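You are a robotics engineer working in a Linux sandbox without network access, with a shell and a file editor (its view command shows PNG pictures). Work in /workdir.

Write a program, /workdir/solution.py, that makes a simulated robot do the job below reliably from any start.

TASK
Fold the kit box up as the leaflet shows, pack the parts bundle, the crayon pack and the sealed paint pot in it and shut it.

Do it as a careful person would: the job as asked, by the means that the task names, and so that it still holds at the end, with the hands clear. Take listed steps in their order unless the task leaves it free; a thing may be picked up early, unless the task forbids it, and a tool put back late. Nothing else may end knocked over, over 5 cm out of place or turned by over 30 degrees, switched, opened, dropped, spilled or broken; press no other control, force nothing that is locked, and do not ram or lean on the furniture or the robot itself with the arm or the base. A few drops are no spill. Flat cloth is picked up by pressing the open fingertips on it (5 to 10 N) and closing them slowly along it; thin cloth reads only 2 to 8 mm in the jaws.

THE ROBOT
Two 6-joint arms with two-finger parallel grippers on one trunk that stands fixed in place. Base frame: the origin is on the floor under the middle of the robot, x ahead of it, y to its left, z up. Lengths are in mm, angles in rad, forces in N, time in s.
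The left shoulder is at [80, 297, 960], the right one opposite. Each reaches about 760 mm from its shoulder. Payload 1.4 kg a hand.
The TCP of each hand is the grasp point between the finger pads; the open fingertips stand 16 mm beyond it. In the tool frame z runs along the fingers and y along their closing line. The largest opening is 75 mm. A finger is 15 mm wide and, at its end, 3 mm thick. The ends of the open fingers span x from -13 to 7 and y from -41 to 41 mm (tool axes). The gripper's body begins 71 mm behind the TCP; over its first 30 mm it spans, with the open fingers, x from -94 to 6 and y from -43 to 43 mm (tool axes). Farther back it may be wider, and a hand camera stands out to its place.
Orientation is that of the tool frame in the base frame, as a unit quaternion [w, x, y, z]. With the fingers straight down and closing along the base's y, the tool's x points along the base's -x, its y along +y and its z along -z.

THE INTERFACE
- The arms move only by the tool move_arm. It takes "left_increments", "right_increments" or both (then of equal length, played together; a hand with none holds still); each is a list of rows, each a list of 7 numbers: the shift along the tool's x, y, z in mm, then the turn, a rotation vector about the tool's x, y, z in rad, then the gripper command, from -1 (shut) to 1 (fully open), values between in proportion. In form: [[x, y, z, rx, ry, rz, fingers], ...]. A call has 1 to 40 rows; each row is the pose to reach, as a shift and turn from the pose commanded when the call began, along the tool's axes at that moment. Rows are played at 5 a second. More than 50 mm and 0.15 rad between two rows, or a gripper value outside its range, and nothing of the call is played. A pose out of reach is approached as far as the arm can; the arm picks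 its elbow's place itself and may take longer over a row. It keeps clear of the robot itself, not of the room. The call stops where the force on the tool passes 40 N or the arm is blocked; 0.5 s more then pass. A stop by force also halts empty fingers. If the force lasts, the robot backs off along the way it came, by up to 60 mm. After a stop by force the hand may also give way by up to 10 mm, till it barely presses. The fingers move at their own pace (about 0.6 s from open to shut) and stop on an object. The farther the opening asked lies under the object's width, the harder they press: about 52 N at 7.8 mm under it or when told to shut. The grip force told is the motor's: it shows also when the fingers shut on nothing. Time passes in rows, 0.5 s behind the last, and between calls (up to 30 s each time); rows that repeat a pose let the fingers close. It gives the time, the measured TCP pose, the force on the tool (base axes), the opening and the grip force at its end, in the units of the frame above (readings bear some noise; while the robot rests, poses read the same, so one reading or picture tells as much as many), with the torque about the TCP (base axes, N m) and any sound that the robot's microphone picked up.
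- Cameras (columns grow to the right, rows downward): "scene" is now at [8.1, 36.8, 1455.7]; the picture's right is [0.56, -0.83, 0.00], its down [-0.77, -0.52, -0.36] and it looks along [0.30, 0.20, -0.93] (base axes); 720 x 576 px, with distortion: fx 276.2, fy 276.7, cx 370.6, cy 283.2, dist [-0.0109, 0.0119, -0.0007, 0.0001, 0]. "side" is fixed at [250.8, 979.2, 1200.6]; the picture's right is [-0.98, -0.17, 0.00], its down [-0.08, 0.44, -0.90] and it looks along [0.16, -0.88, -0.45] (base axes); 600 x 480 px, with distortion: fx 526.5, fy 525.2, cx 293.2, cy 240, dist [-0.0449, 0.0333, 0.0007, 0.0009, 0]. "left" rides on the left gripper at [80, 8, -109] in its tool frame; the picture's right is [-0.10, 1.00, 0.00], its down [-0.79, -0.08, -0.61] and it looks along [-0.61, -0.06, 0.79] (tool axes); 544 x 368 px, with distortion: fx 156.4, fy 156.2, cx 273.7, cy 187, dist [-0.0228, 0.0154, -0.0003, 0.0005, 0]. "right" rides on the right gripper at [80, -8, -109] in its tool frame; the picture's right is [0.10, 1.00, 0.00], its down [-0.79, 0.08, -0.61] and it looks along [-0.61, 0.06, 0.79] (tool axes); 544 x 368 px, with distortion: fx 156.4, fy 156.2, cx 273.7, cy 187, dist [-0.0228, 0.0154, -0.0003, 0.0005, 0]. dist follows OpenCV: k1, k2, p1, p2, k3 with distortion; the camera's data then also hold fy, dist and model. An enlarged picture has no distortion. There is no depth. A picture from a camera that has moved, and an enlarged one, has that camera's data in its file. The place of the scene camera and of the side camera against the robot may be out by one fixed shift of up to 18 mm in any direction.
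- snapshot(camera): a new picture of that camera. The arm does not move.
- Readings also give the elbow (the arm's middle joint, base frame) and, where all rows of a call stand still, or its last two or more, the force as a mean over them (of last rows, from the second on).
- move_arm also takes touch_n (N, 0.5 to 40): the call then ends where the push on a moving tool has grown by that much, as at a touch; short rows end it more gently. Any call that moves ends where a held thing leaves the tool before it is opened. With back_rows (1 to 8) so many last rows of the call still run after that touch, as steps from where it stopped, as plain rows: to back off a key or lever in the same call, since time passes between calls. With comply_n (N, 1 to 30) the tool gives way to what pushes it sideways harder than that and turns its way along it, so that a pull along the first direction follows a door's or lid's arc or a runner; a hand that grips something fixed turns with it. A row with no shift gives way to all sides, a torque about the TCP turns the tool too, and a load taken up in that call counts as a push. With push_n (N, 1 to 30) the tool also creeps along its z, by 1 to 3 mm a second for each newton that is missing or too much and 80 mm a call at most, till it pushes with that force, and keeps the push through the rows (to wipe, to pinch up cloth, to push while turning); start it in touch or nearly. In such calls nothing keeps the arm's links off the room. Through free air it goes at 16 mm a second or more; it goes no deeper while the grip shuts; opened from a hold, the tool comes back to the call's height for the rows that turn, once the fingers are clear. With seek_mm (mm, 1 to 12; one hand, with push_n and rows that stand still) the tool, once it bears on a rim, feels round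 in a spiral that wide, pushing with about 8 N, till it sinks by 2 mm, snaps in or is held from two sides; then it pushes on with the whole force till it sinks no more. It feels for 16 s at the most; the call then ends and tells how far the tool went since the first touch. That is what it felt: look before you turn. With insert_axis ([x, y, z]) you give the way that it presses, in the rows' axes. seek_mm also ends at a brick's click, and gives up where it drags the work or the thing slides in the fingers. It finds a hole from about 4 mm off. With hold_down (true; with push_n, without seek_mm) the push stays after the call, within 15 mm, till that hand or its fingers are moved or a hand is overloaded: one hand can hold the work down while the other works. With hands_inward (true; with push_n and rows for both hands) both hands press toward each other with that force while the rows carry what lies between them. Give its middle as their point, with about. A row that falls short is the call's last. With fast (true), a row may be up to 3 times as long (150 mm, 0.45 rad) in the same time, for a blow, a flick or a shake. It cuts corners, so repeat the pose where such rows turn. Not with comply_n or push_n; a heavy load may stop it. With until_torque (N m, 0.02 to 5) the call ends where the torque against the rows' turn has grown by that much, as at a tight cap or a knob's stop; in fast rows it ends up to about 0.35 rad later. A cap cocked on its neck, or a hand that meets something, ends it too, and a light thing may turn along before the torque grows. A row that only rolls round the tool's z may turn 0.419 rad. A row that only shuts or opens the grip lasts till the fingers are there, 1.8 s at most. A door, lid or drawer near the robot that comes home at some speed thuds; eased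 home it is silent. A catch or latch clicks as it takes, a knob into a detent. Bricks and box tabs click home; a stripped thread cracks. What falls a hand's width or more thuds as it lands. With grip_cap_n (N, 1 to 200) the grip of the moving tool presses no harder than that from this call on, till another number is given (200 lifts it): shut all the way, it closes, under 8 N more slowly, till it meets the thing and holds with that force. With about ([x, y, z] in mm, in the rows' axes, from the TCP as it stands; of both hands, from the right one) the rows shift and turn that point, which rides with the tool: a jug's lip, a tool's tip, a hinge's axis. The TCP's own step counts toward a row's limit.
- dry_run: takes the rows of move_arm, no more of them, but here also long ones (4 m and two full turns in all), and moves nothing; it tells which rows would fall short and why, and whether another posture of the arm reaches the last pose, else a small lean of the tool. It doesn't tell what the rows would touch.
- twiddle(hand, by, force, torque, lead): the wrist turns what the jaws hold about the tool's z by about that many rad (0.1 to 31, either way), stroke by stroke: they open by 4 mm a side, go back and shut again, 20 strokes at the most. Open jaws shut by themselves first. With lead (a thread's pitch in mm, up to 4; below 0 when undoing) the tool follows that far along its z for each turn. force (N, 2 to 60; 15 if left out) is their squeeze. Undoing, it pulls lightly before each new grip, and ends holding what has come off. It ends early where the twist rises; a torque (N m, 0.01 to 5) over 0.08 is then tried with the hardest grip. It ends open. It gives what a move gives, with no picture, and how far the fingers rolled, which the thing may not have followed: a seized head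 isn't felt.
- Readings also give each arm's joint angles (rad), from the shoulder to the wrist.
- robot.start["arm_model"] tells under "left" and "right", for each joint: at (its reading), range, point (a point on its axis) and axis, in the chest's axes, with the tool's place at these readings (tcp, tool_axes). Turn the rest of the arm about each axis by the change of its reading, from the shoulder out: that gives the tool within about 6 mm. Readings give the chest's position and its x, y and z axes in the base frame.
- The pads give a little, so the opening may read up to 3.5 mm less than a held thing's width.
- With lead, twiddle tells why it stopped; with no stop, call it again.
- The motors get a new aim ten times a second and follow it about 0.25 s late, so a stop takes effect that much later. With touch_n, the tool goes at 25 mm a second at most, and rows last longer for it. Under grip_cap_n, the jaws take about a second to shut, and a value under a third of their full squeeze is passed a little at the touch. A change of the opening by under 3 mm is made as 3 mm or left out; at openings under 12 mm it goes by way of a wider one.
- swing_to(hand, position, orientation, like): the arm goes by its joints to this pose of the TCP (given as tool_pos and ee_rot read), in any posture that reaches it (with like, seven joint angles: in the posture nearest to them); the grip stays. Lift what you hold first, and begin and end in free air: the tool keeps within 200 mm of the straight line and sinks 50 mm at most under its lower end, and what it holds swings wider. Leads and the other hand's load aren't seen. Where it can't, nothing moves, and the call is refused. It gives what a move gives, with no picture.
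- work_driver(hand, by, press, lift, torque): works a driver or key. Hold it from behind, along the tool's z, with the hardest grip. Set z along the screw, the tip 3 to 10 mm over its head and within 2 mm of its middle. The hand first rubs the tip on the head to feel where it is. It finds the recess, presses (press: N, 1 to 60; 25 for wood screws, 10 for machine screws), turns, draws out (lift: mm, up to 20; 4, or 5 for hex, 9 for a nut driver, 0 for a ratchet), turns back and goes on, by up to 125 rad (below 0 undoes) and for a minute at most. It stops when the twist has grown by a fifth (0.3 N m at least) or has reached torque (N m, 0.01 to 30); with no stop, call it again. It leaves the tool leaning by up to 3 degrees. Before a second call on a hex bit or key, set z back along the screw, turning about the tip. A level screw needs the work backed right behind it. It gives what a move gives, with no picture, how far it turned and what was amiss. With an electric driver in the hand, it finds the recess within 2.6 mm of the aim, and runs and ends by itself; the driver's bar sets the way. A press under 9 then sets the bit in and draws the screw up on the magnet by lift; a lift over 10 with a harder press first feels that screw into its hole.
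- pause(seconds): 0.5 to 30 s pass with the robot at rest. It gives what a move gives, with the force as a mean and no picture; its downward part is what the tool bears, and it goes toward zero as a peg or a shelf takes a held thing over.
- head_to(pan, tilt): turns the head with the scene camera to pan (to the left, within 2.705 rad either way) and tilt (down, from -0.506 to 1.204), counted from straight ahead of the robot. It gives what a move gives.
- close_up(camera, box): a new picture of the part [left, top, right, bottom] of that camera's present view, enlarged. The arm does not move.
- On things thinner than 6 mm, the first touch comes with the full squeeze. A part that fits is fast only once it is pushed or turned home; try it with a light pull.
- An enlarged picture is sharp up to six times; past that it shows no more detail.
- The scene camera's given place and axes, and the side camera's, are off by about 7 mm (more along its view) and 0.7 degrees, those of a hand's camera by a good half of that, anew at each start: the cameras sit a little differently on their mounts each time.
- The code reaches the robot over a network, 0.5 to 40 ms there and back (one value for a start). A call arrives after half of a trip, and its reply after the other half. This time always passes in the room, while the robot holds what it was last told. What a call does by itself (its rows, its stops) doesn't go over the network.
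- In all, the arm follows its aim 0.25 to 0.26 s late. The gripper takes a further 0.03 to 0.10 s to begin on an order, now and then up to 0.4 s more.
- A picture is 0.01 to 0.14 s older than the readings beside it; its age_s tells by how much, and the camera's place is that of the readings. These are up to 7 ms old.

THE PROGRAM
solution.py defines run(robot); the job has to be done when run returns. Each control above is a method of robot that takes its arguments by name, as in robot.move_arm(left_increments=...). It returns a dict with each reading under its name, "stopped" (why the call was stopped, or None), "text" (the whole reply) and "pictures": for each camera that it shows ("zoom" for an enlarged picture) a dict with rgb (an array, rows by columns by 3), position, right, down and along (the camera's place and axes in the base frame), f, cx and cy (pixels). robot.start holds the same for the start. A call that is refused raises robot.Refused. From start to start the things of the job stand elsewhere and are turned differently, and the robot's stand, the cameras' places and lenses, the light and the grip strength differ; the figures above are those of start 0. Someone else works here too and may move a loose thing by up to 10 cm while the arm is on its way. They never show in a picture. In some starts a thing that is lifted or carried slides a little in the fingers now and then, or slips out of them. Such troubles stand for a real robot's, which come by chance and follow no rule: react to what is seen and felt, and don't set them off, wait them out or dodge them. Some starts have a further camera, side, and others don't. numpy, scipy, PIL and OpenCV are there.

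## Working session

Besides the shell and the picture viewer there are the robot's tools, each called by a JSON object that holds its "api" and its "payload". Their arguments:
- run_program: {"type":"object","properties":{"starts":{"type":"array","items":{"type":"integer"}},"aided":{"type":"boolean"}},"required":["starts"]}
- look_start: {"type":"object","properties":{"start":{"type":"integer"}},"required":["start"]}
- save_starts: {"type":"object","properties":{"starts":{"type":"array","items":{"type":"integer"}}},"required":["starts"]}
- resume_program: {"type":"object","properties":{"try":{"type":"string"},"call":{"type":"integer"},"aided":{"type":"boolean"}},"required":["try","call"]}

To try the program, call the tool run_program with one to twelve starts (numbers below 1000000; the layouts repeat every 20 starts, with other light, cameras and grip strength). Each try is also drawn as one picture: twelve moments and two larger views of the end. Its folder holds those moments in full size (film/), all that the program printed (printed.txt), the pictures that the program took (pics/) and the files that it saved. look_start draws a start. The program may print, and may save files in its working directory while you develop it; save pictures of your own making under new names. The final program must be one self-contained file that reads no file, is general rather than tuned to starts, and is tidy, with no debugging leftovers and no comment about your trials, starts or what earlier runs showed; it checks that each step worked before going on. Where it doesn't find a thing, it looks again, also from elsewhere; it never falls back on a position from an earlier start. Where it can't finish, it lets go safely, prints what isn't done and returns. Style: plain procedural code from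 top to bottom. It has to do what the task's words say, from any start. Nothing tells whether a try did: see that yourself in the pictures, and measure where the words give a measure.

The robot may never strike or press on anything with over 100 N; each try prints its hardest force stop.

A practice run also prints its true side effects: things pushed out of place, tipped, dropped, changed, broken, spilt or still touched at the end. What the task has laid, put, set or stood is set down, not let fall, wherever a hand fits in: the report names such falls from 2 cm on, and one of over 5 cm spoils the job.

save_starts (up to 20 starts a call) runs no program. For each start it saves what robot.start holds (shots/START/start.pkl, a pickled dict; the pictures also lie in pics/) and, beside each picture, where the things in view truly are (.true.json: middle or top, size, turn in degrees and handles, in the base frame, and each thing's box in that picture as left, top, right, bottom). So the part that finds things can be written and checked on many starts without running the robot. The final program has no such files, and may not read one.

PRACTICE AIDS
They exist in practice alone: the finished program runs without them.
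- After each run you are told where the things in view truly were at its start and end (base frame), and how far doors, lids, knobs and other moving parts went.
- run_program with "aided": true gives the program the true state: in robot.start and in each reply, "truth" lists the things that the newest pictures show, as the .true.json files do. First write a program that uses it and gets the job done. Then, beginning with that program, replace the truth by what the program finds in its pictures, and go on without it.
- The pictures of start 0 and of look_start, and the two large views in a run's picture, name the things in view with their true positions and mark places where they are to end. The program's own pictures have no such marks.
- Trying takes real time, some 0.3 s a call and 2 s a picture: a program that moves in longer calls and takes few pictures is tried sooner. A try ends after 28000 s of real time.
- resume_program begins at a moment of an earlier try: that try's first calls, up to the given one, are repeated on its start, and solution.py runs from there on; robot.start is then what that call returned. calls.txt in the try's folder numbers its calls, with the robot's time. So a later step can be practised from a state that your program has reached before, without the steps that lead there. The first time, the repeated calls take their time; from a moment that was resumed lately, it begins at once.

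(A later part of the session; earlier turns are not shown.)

```bash
cd /workdir; cat core.py
```

```text
import re

import numpy as np
import cv2
from scipy.ndimage import map_coordinates
from scipy.optimize import least_squares
from scipy.spatial.transform import Rotation

HANDS = ("left", "right")
X, Y, Z = np.eye(3)

# The arm: lengths in mm, joint limits, and how its soft joints behave.
SIGN = {"left": -1, "right": 1}
BASE = {"left": np.array([60.0, 300, 960]), "right": np.array([60.0, -300, 960])}
LOW = np.array([-2.583, -1.536, 0.035, -1.536, 0.035, -2.059])
HIGH = np.array([3.019, 2.059, 3.054, 1.536, 3.107, 2.059])
UPPER, FORE, BEND, WRIST, TCP_X, TCP_Z = 264.0, 252.25, 0.2402, 74.0, 44.1, 166.4
STIFF = np.array([80.0, 80, 80, 10, 10, 10])
TIP = np.array([0.0, 0, 16])

S = {}


class Stuck(Exception):
    """A step could not be done."""


def unit(v):
    return np.asarray(v, float) / np.linalg.norm(v)


def rot(v):
    return Rotation.from_rotvec(v).as_matrix()


def rotvec(R):
    return Rotation.from_matrix(R).as_rotvec()


def heading(deg):
    return np.array([np.cos(np.radians(deg)), np.sin(np.radians(deg)), 0])


def axes(camera, lean=0.0, toward=0.0):
    """Tool axes: fingers down, camera on the side `camera`, the hand leaning toward `toward` (degrees)."""
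    x = heading(camera)
    return rot(np.radians(lean) * heading(toward + 90)) @ np.column_stack([x, np.cross(-Z, x), -Z])


def chain(hand, q):
    """TCP, tool axes, and a point and the axis of each joint."""
    s = SIGN[hand]
    out = heading(np.degrees(s * q[0]))
    side = np.cross(Z, out)
    pitch = q[1] + q[2] + q[3]
    upper, fore, wrist, x0 = (np.sin(a) * out + np.cos(a) * Z
                              for a in (q[1], q[1] + q[2] - BEND, pitch, pitch + np.pi / 2))
    points = BASE[hand] + np.cumsum([0 * Z, 20 * out, UPPER * upper, FORE * fore, WRIST * wrist, 0 * Z], axis=0)
    z = np.sin(q[4]) * wrist + s * np.cos(q[4]) * side
    x = np.cos(q[5]) * x0 + s * np.sin(q[5]) * np.cross(z, x0)
    R = np.column_stack([x, np.cross(z, x), z])
    return points[4] + TCP_X * x + TCP_Z * z, R, points, np.array([s * Z, side, side, side, s * x0, s * z])


def solve(hand, p, R):
    """Joint angles for a pose, and the room left to the nearest limit (below 0: out of reach)."""
    s = SIGN[hand]
    x, z = R[:, 0], R[:, 2]
    w = p - TCP_X * x - TCP_Z * z - BASE[hand]
    swing = np.arctan2(w[1], w[0])
    out = heading(np.degrees(swing))
    pitch = np.arctan2(z @ out, z[2]) % (2 * np.pi)
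    yaw = np.arcsin(np.clip(z[1] * out[0] - z[0] * out[1], -1, 1))
    x0 = np.cos(pitch) * out - np.sin(pitch) * Z
    roll = np.arctan2(x @ np.cross(z, x0), x @ x0)
    a, b = w @ out - 20 - WRIST * np.sin(pitch), w[2] - WRIST * np.cos(pitch)
    span = np.hypot(a, b)
    elbow = np.arccos(np.clip((span ** 2 - UPPER ** 2 - FORE ** 2) / (2 * UPPER * FORE), -1, 0.98))
    shoulder = np.arctan2(a, b) - np.arctan2(FORE * np.sin(elbow), UPPER + FORE * np.cos(elbow))
    q = np.array([s * swing, shoulder, elbow + BEND, pitch - shoulder - elbow - BEND, np.pi / 2 - s * yaw, s * roll])
    motor = q - S["offset"][hand]
    return q, min((motor - LOW).min(), (HIGH - motor).min(), (UPPER + FORE - 8 - span) / 100)


def drag(q):
    """How far each joint trails its aim, and how far it sags."""
    out = np.clip(q[1], 0, 0.95)
    return (np.radians([0.26, 0.55 + 0.65 * out, 0.55, 0.65, 0.46, 0.4]),
            np.radians([0, 0.45 * out ** 2, 0.13, 0, 0, 0]))


def read_joints(hand):
    return np.delete(S["reply"][hand + "_joint angles"], 2)


def true_joints(hand):
    return read_joints(hand) + S["offset"][hand]


def to_base(p, R):
    RB, tB = S["box"]
    return tB + RB @ p, RB @ R


def to_box(p, R):
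    RB, tB = S["box"]
    return RB.T @ (p - tB), RB.T @ R


def where(hand, point=TIP):
    """Where a point of the tool is, in the box's frame."""
    p, R = to_box(*chain(hand, true_joints(hand))[:2])
    return p + R @ point - S["nudge"][hand]


def anchor(hand):
    """Give the arm an absolute aim at the place where it is, so that later steps are known exactly."""
    q = np.clip(read_joints(hand), LOW + 0.02, HIGH - 0.02)
    p, R = chain(hand, q)[:2]
    S["reply"] = S["robot"].swing_to(hand=hand, position=p.tolist(),
                                     orientation=np.roll(Rotation.from_matrix(R).as_quat(), 1).tolist())
    S["aim"][hand] = q
    S["goal"][hand] = q + S["offset"][hand]
    S["load"][hand] = np.zeros(6)
    S["lead"][hand] = np.zeros(6)


def bridged(hand, rows):
    """The rows, with more put in between where a step would be too long."""
    last, result = S["aim"][hand], []
    for aim, opening in rows:
        (p0, R0), (p1, R1) = chain(hand, last)[:2], chain(hand, aim)[:2]
        parts = int(max(np.linalg.norm(p1 - p0) / 42, np.linalg.norm(rotvec(R0.T @ R1)) / 0.135)) + 1
        result += [(last + (aim - last) * k / parts, opening) for k in range(1, parts + 1)]
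        last = aim
    return result


def send(aims, **options):
    """Play lists of (motor angles, opening), one list for each hand that moves."""
    S["let go"] = False
    while any(aims.values()):
        aims = {hand: bridged(hand, rows) for hand, rows in aims.items() if rows}
        count, call = min(40, max(map(len, aims.values()))), {}
        for hand, rows in aims.items():
            rows = (rows + rows[-1:] * count)[:count]
            p0, R0 = chain(hand, S["aim"][hand])[:2]
            call[hand + "_increments"] = []
            for q, opening in rows:
                p, R = chain(hand, q)[:2]
                call[hand + "_increments"].append([*(R0.T @ (p - p0)).tolist(), *rotvec(R0.T @ R).tolist(),
                                                   float(np.clip(opening / 37.5 - 1, -1, 1))])
            S["aim"][hand], S["opening"][hand] = rows[-1]
        reply = S["reply"] = S["robot"].move_arm(**call, **options)
        if "sound" in reply["text"] or "click" in reply["text"]: print("   SOUND", [l for l in reply["text"].split("\n") if "sound" in l or "click" in l], [k for k in reply if "sound" in k])
        stopped, short = reply["stopped"], [hand for hand in aims if hand + " hand out of reach" in reply["text"]]
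        if stopped or short:
            print("   !", stopped, [l for l in reply["text"].split("\n") if "out of reach" in l])
            meant = {key: dict(S[key]) for key in ("goal", "load", "lead")}
            for hand in (aims if stopped else short):
                anchor(hand)
            if short or "left the tool" not in stopped:
                raise Stuck(stopped or "out of reach")
            S.update(meant, **{"let go": True})
            count = min([count] + [int(row) for row in re.findall(r"row (\d+)", stopped)])
            aims = {hand: rows + rows[-1:] for hand, rows in aims.items()}
        aims = {hand: rows[count:] for hand, rows in aims.items()}


def motor_rows(hand, goals):
    """Motor aims for (true angles, torques, opening): each joint is led by its drag and by its load."""
    rows = []
    for q, load, opening in goals:
        band, sag = drag(q)
        S["lead"][hand] = np.clip(S["lead"][hand] + 6 * (q - S["goal"][hand]), -band, band)
        S["goal"][hand], S["load"][hand] = q, load
        aim = np.clip(q - S["offset"][hand] + S["lead"][hand] - sag + load / STIFF, LOW + 0.01, HIGH - 0.01)
        aim[2] = max(aim[2], BEND + 0.15)
        rows.append((aim, opening))
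    return rows


def pose_joints(hand, p, R, point=TIP):
    return solve(hand, *to_base(np.asarray(p, float) + S["nudge"][hand] - R @ point, R))


def step(p, R=None, opening=None, point=TIP, push=(0, 0, 0), pace=25.0, wait=0):
    """One leg of a path: that point of the tool goes straight to p (box frame), pushing with `push` N."""
    return dict(p=np.asarray(p, float), R=R, opening=opening, point=np.asarray(point, float),
                push=np.asarray(push, float), pace=pace, wait=wait)


def path_goals(hand, legs):
    goals = []
    q, load0, opening0 = S["goal"][hand], S["load"][hand], S["opening"][hand]
    for leg in legs:
        p0, R0 = to_box(*chain(hand, q)[:2])
        p0 = p0 + R0 @ leg["point"] - S["nudge"][hand]
        R1 = R0 if leg["R"] is None else leg["R"]
        opening = opening0 if leg["opening"] is None else leg["opening"]
        q1, room = pose_joints(hand, leg["p"], R1, leg["point"])
        if room < -0.03:
            raise Stuck(f"the {hand} hand can't reach {leg['p'].round()} {q1.round(2)}")
        tcp, R, points, spins = chain(hand, q1)
        load = np.cross(spins, tcp + R @ leg["point"] - points) @ (S["box"][0] @ leg["push"]) / 1000
        bent = chain(hand, q1 + load / STIFF)
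        load /= max(1, np.linalg.norm(bent[0] - tcp) / 122, np.linalg.norm(rotvec(R.T @ bent[1])) / 0.39)
        turn = rotvec(R0.T @ R1)
        span = max(np.linalg.norm(leg["p"] - p0), 200 * np.linalg.norm(turn), 100 * np.abs((load - load0) / STIFF).max())
        count = max(1, int(np.ceil(span / leg["pace"])))
        for k in range(1, count + 1):
            s = k / count
            q = pose_joints(hand, p0 + (leg["p"] - p0) * s, R0 @ rot(turn * s), leg["point"])[0]
            goals.append((q, load0 + (load - load0) * s, opening))
        goals += goals[-1:] * leg["wait"]
        load0, opening0 = load, opening
    return goals


def follow(hand, *legs, **options):
    return send({hand: motor_rows(hand, path_goals(hand, legs))}, **options)


def move(hand, p, R=None, opening=None, point=TIP, push=(0, 0, 0), pace=25.0, wait=0, **options):
    return follow(hand, step(p, R, opening, point, push, pace, wait), **options)


def swing(hand, q, opening=None):
    """Go to these true joint angles, joint by joint."""
    q0 = S["goal"][hand]
    opening = S["opening"][hand] if opening is None else opening
    count = int(np.abs((q - q0) * [1.6, 1.4, 1.2, 1, 1, 1]).max() / 0.12) + 1
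    return send({hand: motor_rows(hand, [(q0 + (q - q0) * k / count, np.zeros(6), opening)
                                         for k in range(1, count + 1)])})


def settle(hand, within=0.8):
    """In free air: lead each joint on until the tool is where it was sent."""
    for _ in range(3):
        miss = S["goal"][hand] - true_joints(hand)
        (p0, R0), (p1, R1) = chain(hand, S["goal"][hand])[:2], chain(hand, true_joints(hand))[:2]
        if np.linalg.norm(p1 - p0) < within and np.linalg.norm(rotvec(R0.T @ R1)) < within / 120:
            break
        band, sag = drag(S["goal"][hand])
        lag = S["aim"][hand] + sag - read_joints(hand)
        lead = np.where(miss * lag > 0, np.maximum(np.abs(lag), 0.8 * band), 0.9 * band) * np.sign(miss)
        lead = np.where(np.abs(miss) < 0.0013, 0.5 * lag, lead)
        S["lead"][hand] = np.clip(lead, -1.6 * band, 1.6 * band)
        aim = np.clip(S["goal"][hand] - S["offset"][hand] + S["lead"][hand] - sag, LOW + 0.01, HIGH - 0.01)
        send({hand: [(aim, S["opening"][hand])] * 2})


def wake(robot):
    S.update(robot=robot, reply=robot.start, aim={}, goal={}, load={}, lead={}, eye={},
             offset={hand: np.zeros(6) for hand in HANDS}, nudge={hand: np.zeros(3) for hand in HANDS},
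             opening={hand: 75.0 for hand in HANDS}, box=(np.eye(3), np.zeros(3)))
    for hand in HANDS:
        anchor(hand)
```

```bash
cd /workdir; cat see.py; cat dev.py
```

```text
from core import *

# The kit box in its own frame (u across, v toward the lid), measured flat: each panel's parent, a point
# of its hinge, the heading in which it lies from that hinge, and its outline.
CARD = 2.7


def mirrored(outline):
    return [(-u, v) for u, v in outline[::-1]]


def both(outline):
    return outline + mirrored(outline)


PANELS = {
    "base": (None, (0, 0), 0, both([(94.3, -81.5), (94.3, 81.5)])),
    "front wall": ("base", (0, -81.5), -90, both([(95.4, -118.7), (95.4, -87), (94.3, -81.5)])),
    "wall top": ("front wall", (0, -118.7), -90, both([(91, -125.4), (91.4, -118.7)])),
    "inner wall": ("wall top", (0, -125.4), -90,
                   both([(34.3, -160), (36, -162.8), (67.9, -162.8), (69.3, -160), (88.5, -160), (91, -125.4)])),
    "back wall": ("base", (0, 81.5), 90, both([(94.3, 81.5), (94.3, 118.5)])),
    "lid": ("back wall", (0, 118.5), 90, both([(90.3, 118.5), (90.3, 271.8)])),
    "flap": ("lid", (0, 271.8), 90, both([(84.8, 271.8), (73.4, 301.4)])),
}
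for name, parent, (u, v), lies, outline in (
        ("side", "base", (94, 0), 0, [(94, -79), (131.2, -79), (131.2, 79), (94, 79)]),
        ("front ear", "side", (113, -78.1), -90, [(97.4, -78.1), (97.4, -125.2), (119, -125.2), (129.4, -105.4), (129.4, -78.1)]),
        ("back ear", "side", (113, 78.1), 90, [(129.4, 78.1), (129.4, 103.1), (119, 123), (97.7, 123), (97.7, 78.1)]),
        ("wing", "lid", (89.4, 195), 0,
         [(89.4, 125.3), (99, 128.9), (109.5, 140.3), (118.9, 157.5), (118.9, 254.5), (89.4, 266.1)])):
    PANELS["right " + name] = (parent.replace("side", "right side"), (u, v), lies, outline)
    PANELS["left " + name] = (parent.replace("side", "left side"), (-u, v), 180 - lies, mirrored(outline))


def tray_pose(tilt, rise=0):
    """Rotation and shift of the tray, tipped back by `tilt`, with the back wall rising by `rise` from the lid (degrees)."""
    R, wall = rot(-np.radians(tilt) * X), rot(-np.radians(rise) * X)
    return R, [0, 118.5, CARD / 2] - 37 * wall @ Y - R @ [0, 81.5, CARD / 2]


def panel_pose(name, angles):
    """Rotation and shift that take a panel from the flat blank to where these hinge angles (degrees) put it."""
    parent, (u, v), lies, _ = PANELS[name]
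    if parent is None:
        return tray_pose(angles.get("back wall", 0) if angles.get("rocked") else 0)
    R0, t0 = panel_pose(parent, angles)
    R, hinge = rot(np.radians(angles.get(name, 0)) * heading(lies - 90)), np.array([u, v, CARD / 2])
    return R0 @ R, t0 + R0 @ (hinge - R @ hinge)


def project(cam, points):
    d = np.asarray(points, float) - cam["position"]
    depth = np.maximum(d @ cam["along"], 1.0)
    x, y = d @ cam["right"] / depth, d @ cam["down"] / depth
    k1, k2, p1, p2, k3 = cam.get("dist", np.zeros(5))
    r2 = np.minimum(x * x + y * y, 6.0)
    k = 1 + r2 * (k1 + r2 * (k2 + r2 * k3))
    x, y = x * k + 2 * p1 * x * y + p2 * (r2 + 2 * x * x), y * k + 2 * p2 * x * y + p1 * (r2 + 2 * y * y)
    return np.stack([cam["cx"] + cam["f"] * x, cam["cy"] + cam.get("fy", cam["f"]) * y], axis=-1)


def carried(cam, R, t):
    """The camera's data after the rigid motion x -> R x + t."""
    return dict(cam, position=R @ cam["position"] + t, **{k: R @ cam[k] for k in ("right", "down", "along")})


def hand_picture(hand, box=None):
    """A picture of the hand's camera, with the camera's data in the tool's frame."""
    robot = S["robot"]
    cam = robot.close_up(camera=hand, box=box)["pictures"]["zoom"] if box else robot.snapshot(camera=hand)["pictures"][hand]
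    p, R = chain(hand, read_joints(hand))[:2]
    cam = carried(cam, R.T, -R.T @ p)
    return dict(cam, position=S["eye"].get(hand, cam["position"]))


def in_box_frame(hand, cam):
    p, R = to_box(*chain(hand, true_joints(hand))[:2])
    return carried(cam, R, p)


def find_eye(hand):
    """Place the hand's camera against the fingers, from the open fingertips seen over the card."""
    cam = hand_picture(hand, [194, 122, 354, 230])
    half = S["reply"][hand + "_width"] / 2 + 0.85
    tips, seen = np.array([[5, -half, 16], [5, half, 16]]), []
    along, across = np.meshgrid(np.arange(-18, 16, 0.125), np.arange(-16, 16, 0.125), indexing="ij")
    for tip in tips:
        at = project(cam, tip)
        up = unit(at - project(cam, tip + [0, np.sign(tip[1]) * 1.5, -15])) * cam["f"] / 145
        side = np.array([-up[1], up[0]])
        grid = at + along[..., None] * up + across[..., None] * side
        patch = map_coordinates(cam["rgb"][..., 0].astype(np.float32), [grid[..., 1], grid[..., 0]], order=1)
        patch = cv2.GaussianBlur(patch, (0, 0), 1.5)
        dark = (patch < np.percentile(patch, [3, 70]).mean()).astype(np.uint8)
        count, labels = cv2.connectedComponents(cv2.morphologyEx(dark, cv2.MORPH_OPEN, np.ones((9, 9))))
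        finger = labels == 1 + np.argmax(np.bincount(labels[:16].ravel(), minlength=count + 1)[1:])
        top = np.nonzero(finger.any(axis=1))[0].max(initial=12)
        middle = np.nonzero(finger[top - 10:top - 4])[1].mean()
        seen.append(at + along[top, 0] * up + (middle * 0.125 - 16) * side)
    fit = least_squares(lambda d: (project(cam, tips - d) - seen).ravel(), np.zeros(3))
    if np.abs(fit.fun).max() * 145 / cam["f"] < 1.2 and np.abs(fit.x).max() < 16:
        S["eye"][hand] = cam["position"] + fit.x
    return fit.x


def silhouette(cam, angles):
    """Points on the box's outline as this camera sees it: their panels, flat places and edge directions."""
    mask = np.zeros(cam["rgb"].shape[:2], np.uint8)
    names, places, ways = [], [], []
    for name, (_, _, _, outline) in PANELS.items():
        R, t = panel_pose(name, angles)
        face = CARD if (R.T @ (cam["position"] - t))[2] > 0 else 0.0
        corners = np.array([(u, v, face) for u, v in outline])
        ring = []
        for a, b in zip(corners, np.roll(corners, -1, axis=0)):
            length = np.linalg.norm(b - a)
            ring += list(np.linspace(a, b, int(length / 20) + 2))
            for s in np.linspace(3, length - 3, int(length / 6)) if length > 12 else []:
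                names.append(name), places.append(a + (b - a) * s / length), ways.append((b - a) / length)
        cv2.fillPoly(mask, [np.clip(project(cam, np.array(ring) @ R.T + t), -4000, 4000).round().astype(np.int32)], 1)
    names, places, ways = np.array(names), np.array(places), np.array(ways)
    points = folded(names, places, angles)
    at = project(cam, points)
    way = project(cam, folded(names, places + ways, angles)) - at
    normal = way[:, ::-1] * [1, -1] / np.maximum(np.linalg.norm(way, axis=1, keepdims=True), 1e-6)
    reach = 2 + 3 * cam["f"] / np.linalg.norm(points - cam["position"], axis=1, keepdims=True)
    ahead, behind = (map_coordinates(mask, (at + s * reach * normal).T[::-1], order=0, cval=1) for s in (1, -1))
    keep = (ahead != behind) & ((points - cam["position"]) @ cam["along"] > 30)
    return names[keep], places[keep], (ways * np.where(ahead, -1, 1)[:, None])[keep]


def folded(names, places, angles):
    points = np.empty_like(places)
    for name in set(names):
        R, t = panel_pose(name, angles)
        points[names == name] = places[names == name] @ R.T + t
    return points


def fit_box(cam, angles, free=(), tilt=0.004, reaches=(24, 12, 6, 3, 2)):
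    """Fit the box's outline to the edges of the card in a picture.

    Gives the box's turn and shift, its hinge angles, and how many outline points lie on an edge."""
    picture = cv2.GaussianBlur(cam["rgb"].astype(np.float32), (0, 0), 0.7)
    brown = picture[..., 0] - picture[..., 2]
    x = np.zeros(6 + len(free))
    spread = np.array([40, 40, 150 * tilt, tilt, tilt, 0.2] + [0.3] * len(free))

    def state(x):
        R = rot(x[3:6])
        return carried(cam, R.T, -R.T @ x[:3]), {**angles, **{n: angles.get(n, 0) + np.degrees(a) for n, a in zip(free, x[6:])}}

    def pixels(x, places):
        view, now = state(x)
        return project(view, folded(names, places, now))

    for reach in reaches:
        view, now = state(x)
        names, places, ways = silhouette(view, now)
        if len(names) < 8:
            return rot(x[3:6]), x[:3], now, 0
        at = pixels(x, places)
        way = pixels(x, places + ways) - at
        normal = way[:, ::-1] * [1, -1] / np.linalg.norm(way, axis=1, keepdims=True)
        scale = cam["f"] / ((folded(names, places, now) - view["position"]) @ view["along"])
        half = max(3, int(reach * np.median(scale)))
        steps = np.arange(-half - 2, half + 2.1, 0.5)
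        profile = map_coordinates(brown, (at[:, None] + normal[:, None] * steps[:, None]).T[::-1], order=1, cval=np.nan).T
        drop, steps = np.nan_to_num(profile[:, :-4] - profile[:, 4:]), steps[2:-2]
        best = np.clip(np.argmax(drop * (1 - 0.3 * np.abs(steps) / half), axis=1), 1, len(steps) - 2)
        before, peak, after = (drop[np.arange(len(best)), best + k] for k in (-1, 0, 1))
        fine = np.clip(0.25 * (before - after) / np.minimum(before - 2 * peak + after, -1e-6), -0.5, 0.5)
        edge = at + normal * (steps[best] + fine)[:, None]
        for _ in range(4):
            at = pixels(x, places)
            miss = ((edge - at) * normal).sum(axis=1)
            slope = np.array([((pixels(x + d, places) - at) * normal).sum(axis=1) * 1e4 for d in np.eye(len(x)) * 1e-4]).T
            weight = (peak > 22) / (1 + (miss / (scale * max(0.6, reach / 3))) ** 2) ** 2 / max(1.0, reach / 3) ** 2
            stiff = np.diag(spread ** -2.0)
            x = x + np.linalg.solve(slope.T @ (slope * weight[:, None]) + stiff, slope.T @ (weight * miss) - stiff @ x)
    good = (peak > 22) & (np.abs(miss) < np.maximum(scale, 0.8))
    S["seen"] = {name: int(good[names == name].sum()) for name in PANELS}
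    return rot(x[3:6]), x[:3], state(x)[1], int(good.sum())


def shift_box(R, t):
    RB, tB = S["box"]
    S["box"] = (RB @ rot(Z * rotvec(R)[2]), tB + RB @ (t * [1, 1, 0]))


def look(hand, free=()):
    """Bring the box's place, and these hinge angles, up to date from the hand's camera."""
    cam = S["cam"] = in_box_frame(hand, hand_picture(hand))
    R, t, angles, count = fit_box(cam, S["angle"], free)
    S["fit"] = (R, t, angles)
    if count >= 25:
        shift_box(R, t)
        S["angle"] = angles
    return count


def fit_arms(looks, box):
    """The joints' offsets and the box's place that explain where the cameras saw the tools."""
    def misses(x):
        RB, rows = rot(Z * x[3]) @ box[0], []
        for hand, q, p, R in looks:
            p1, R1 = chain(hand, q + x[4:].reshape(2, 6)[HANDS.index(hand)])[:2]
            rows += [p1 - box[1] - x[:3] - RB @ p, 150 * rotvec(R1 @ (RB @ R).T)]
        return np.concatenate(rows + [x[:4] / [10, 10, 3, 0.03], x[4:] / np.tile([0.025, 0.03, 0.03, 0.04, 0.04, 0.06], 2)])

    fit = least_squares(misses, np.zeros(16), loss="soft_l1", f_scale=2.0)
    S["box"] = (rot(Z * fit.x[3]) @ box[0], box[1] + fit.x[:3])
    for hand, offset in zip(HANDS, fit.x[4:].reshape(2, 6)):
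        S["goal"][hand] = S["goal"][hand] + offset - S["offset"][hand]
        S["offset"][hand] = offset
    return fit.fun[:-16].reshape(-1, 6)


def toward_shoulder(hand, p):
    """Heading (degrees) and distance from a point of the box's frame to the arm's base."""
    d = to_box(BASE[hand], np.eye(3))[0] - p
    return np.degrees(np.arctan2(d[1], d[0])), np.hypot(d[0], d[1])


def park(hand):
    swing(hand, np.array([-0.8 if hand == "left" else -0.5, 0, 1.7, 1.3, 1.57, 0]))


def calibrate():
    """Both hands look at the flat blank from several postures."""
    box, looks = S["box"], []
    views = {"right": (((0, 0, 45), 0, 0, 0), ((-40, 40, 50), -50, 10, 60), ((0, -40, 45), 50, 10, -60)),
             "left": (((0, 0, 45), 0, 0, 0), ((-50, -20, 45), 60, 22, 150), ((40, -30, 45), -60, 22, -90),
                      ((0, 30, 50), -10, 25, 0))}
    park("left")
    for hand in ("right", "left"):
        for k, (p, turn, lean, way) in enumerate(views[hand]):
            back, far = toward_shoulder(hand, p)
            R = rot(np.radians(lean) * heading(back + way + 90)) @ axes(back + turn, np.clip((far - 420) / 4, 0, 45), back)
            if k == 0:
                swing(hand, pose_joints(hand, np.add(p, [0, 0, 60]), R)[0], 75)
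            move(hand, p, R, 75, wait=1)
            if hand not in S["eye"]:
                print("eye", hand, find_eye(hand))
            cam = hand_picture(hand)
            Rb, tb, _, count = fit_box(in_box_frame(hand, cam), {}, tilt=0.05, reaches=(32, 20, 12, 6, 3, 2))
            if count >= 50:
                tcp, tool = to_box(*chain(hand, true_joints(hand))[:2])
                looks.append((hand, read_joints(hand), Rb.T @ (tcp - tb), Rb.T @ tool))
                misses = fit_arms(looks, box)
            print("  look", hand, count, tb, np.degrees(rotvec(Rb)))
        move(hand, np.add(p, [0, 0, 50]), R)
        if hand == "right":
            park(hand)
    print("cal", misses.std().round(2), S["box"][1] - box[1], np.degrees(S["offset"]["left"]), np.degrees(S["offset"]["right"]))
import pickle,sys,glob
from see import *
T=CARD
np.set_printoptions(precision=1,suppress=True,linewidth=170)
def truth(r=None): return {t['name'].replace('kit box ',''):t for t in (r or S['reply']).get('truth',[])}
SH={'left side':'LS','right side':'RS','left front ear':'LFE','right front ear':'RFE','front wall':'FW','wall top':'WT','inner wall':'IW','left back ear':'LBE','right back ear':'RBE','back wall':'BW','lid':'LID','left lid wing':'LW','right lid wing':'RW','lid flap':'FL','flap':'FL','left wing':'LW','right wing':'RW'}
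def angles():
    t=truth(); b=t.get('kit box')
    la=S.setdefault('la',{}); ch=[k for k in SH if k in t and abs(t[k]['now']-la.get(k,0))>1.5]
    la.update({k:t[k]['now'] for k in ch})
    s=' '.join(f"{SH[k]}={t[k]['now']:.0f}" for k in ch)
    if b:
        k=(b['centre'],b['yaw'],b['tilt'])
        if k!=S.get('lastb'): s+=" box %d,%d,%d %d t%s"%(*k[0],k[1],k[2])
        S['lastb']=k
    return s
class Count:
    def __init__(s,robot,n=0): s.robot=robot; s.n=n; s.start=robot.start; s.Refused=robot.Refused
    def __getattr__(s,k):
        f=getattr(s.robot,k)
        def g(**kw):
            s.n+=1; return f(**kw)
        return g
def keep(name='state'):
    S['n']=S['robot'].n; print('KEEP',name,'call',S['n']); pickle.dump({k:v for k,v in S.items() if k not in('robot',)},open(name+'.pkl','wb'))
def restore(robot,f):
    a,b=f.split('/'); S.update(pickle.load(open(glob.glob(f'/workdir/runs/{a}_*/{b}.pkl')[0],'rb'))); S['robot']=Count(robot,S['n'])
def say(h,tag='',point=TIP):
    r=S['reply']; R=to_box(*chain(h,true_joints(h))[:2])[1]
    print(tag,h[0],where(h,point),'lean',np.degrees(np.arcsin(-R[:2,2])).round(0),'F',(S['box'][0].T@r[h+'_wrist_force']).round(0),'w%.1f g%.0f'%(r[h+'_width'],r[h+'_grip_force']),angles(),*[l for l in r['text'].split('\n') if any(w in l for w in ('sound','hear','click','thud','crack'))])
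def pic(p=(0,0,20),half=110,cam='side'):
    c=S['cams'][cam]; u,v=project(c,to_base(np.array(p,float),np.eye(3))[0]); H,W=c['rgb'].shape[:2]
    hv=half*H/W; u=np.clip(u,half,W-half); v=np.clip(v,hv,H-hv)
    return S['robot'].close_up(camera=cam,box=[int(u-half),int(v-hv),int(u+half),int(v+hv)])['pictures']['zoom']
def rest(): S['reply']=S['robot'].pause(seconds=0.5)
def begin(robot):
    wake(Count(robot)); S['angle']={}; S['cams']=robot.start['pictures']
    b=truth(robot.start)['kit box']; S['box']=(rot([0,0,np.radians(b['yaw'])]),np.array([*b['centre'][:2],740.]))
def tbox(t=None):
    "true box pose, from the pivots and middles of the parts"
    t=t or truth(); b=t['kit box']; return rot([0,0,np.radians(b['yaw'])]),np.array([*b['centre'][:2],740.])
def retruth(old=None):
    R1,t1=tbox(); R0,t0=S.get('tb') or old
    RB,tB=S['box']; S['box']=(R1@R0.T@RB,tB+t1-t0); S['tb']=(R1,t1)

def overlay(name=None):
    cam=S['cam']; R,t,ang=S['fit']; view=carried(cam,R.T,-R.T@t); k=2
    im=cv2.resize(cam['rgb'][...,::-1].copy(),None,fx=k,fy=k)
    n,p,w=silhouette(view,ang)
    for q in project(view,folded(n,p,ang)): cv2.circle(im,tuple(((q+.5)*k*16-8).astype(int).tolist()),16,(0,255,0),-1,cv2.LINE_AA,4)
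    S['ov']=S.get('ov',0)+1; cv2.imwrite(f"ov{S['ov']:02d}.png",im)
def tlook(h,free=(),ov=False):
    tr=truth(); full={k.replace('lid wing','wing').replace('lid flap','flap'):v['now'] for k,v in tr.items() if 'now' in v}
    S.setdefault('ta',{}).update(full); prior=dict(S['angle']); S['angle']=dict(S['ta'],rocked=prior.get('rocked',0)); box=S['box']
    n=look(h,free); R,t,ang=S['fit']
    pickle.dump(dict(cam=S['cam'],prior=prior,free=free,true=dict(S['ta']),fit=(R,t),box=box,hand=h,tb=tr.get('kit box')),open(f"look{S['robot'].n:03d}.pkl",'wb'))
    print('  look',n,t,'%.1f'%np.degrees(rotvec(R)[2]),' '.join(f'{SH[k]}={ang[k]:.0f}' for k in free))
    if ov: overlay()
```

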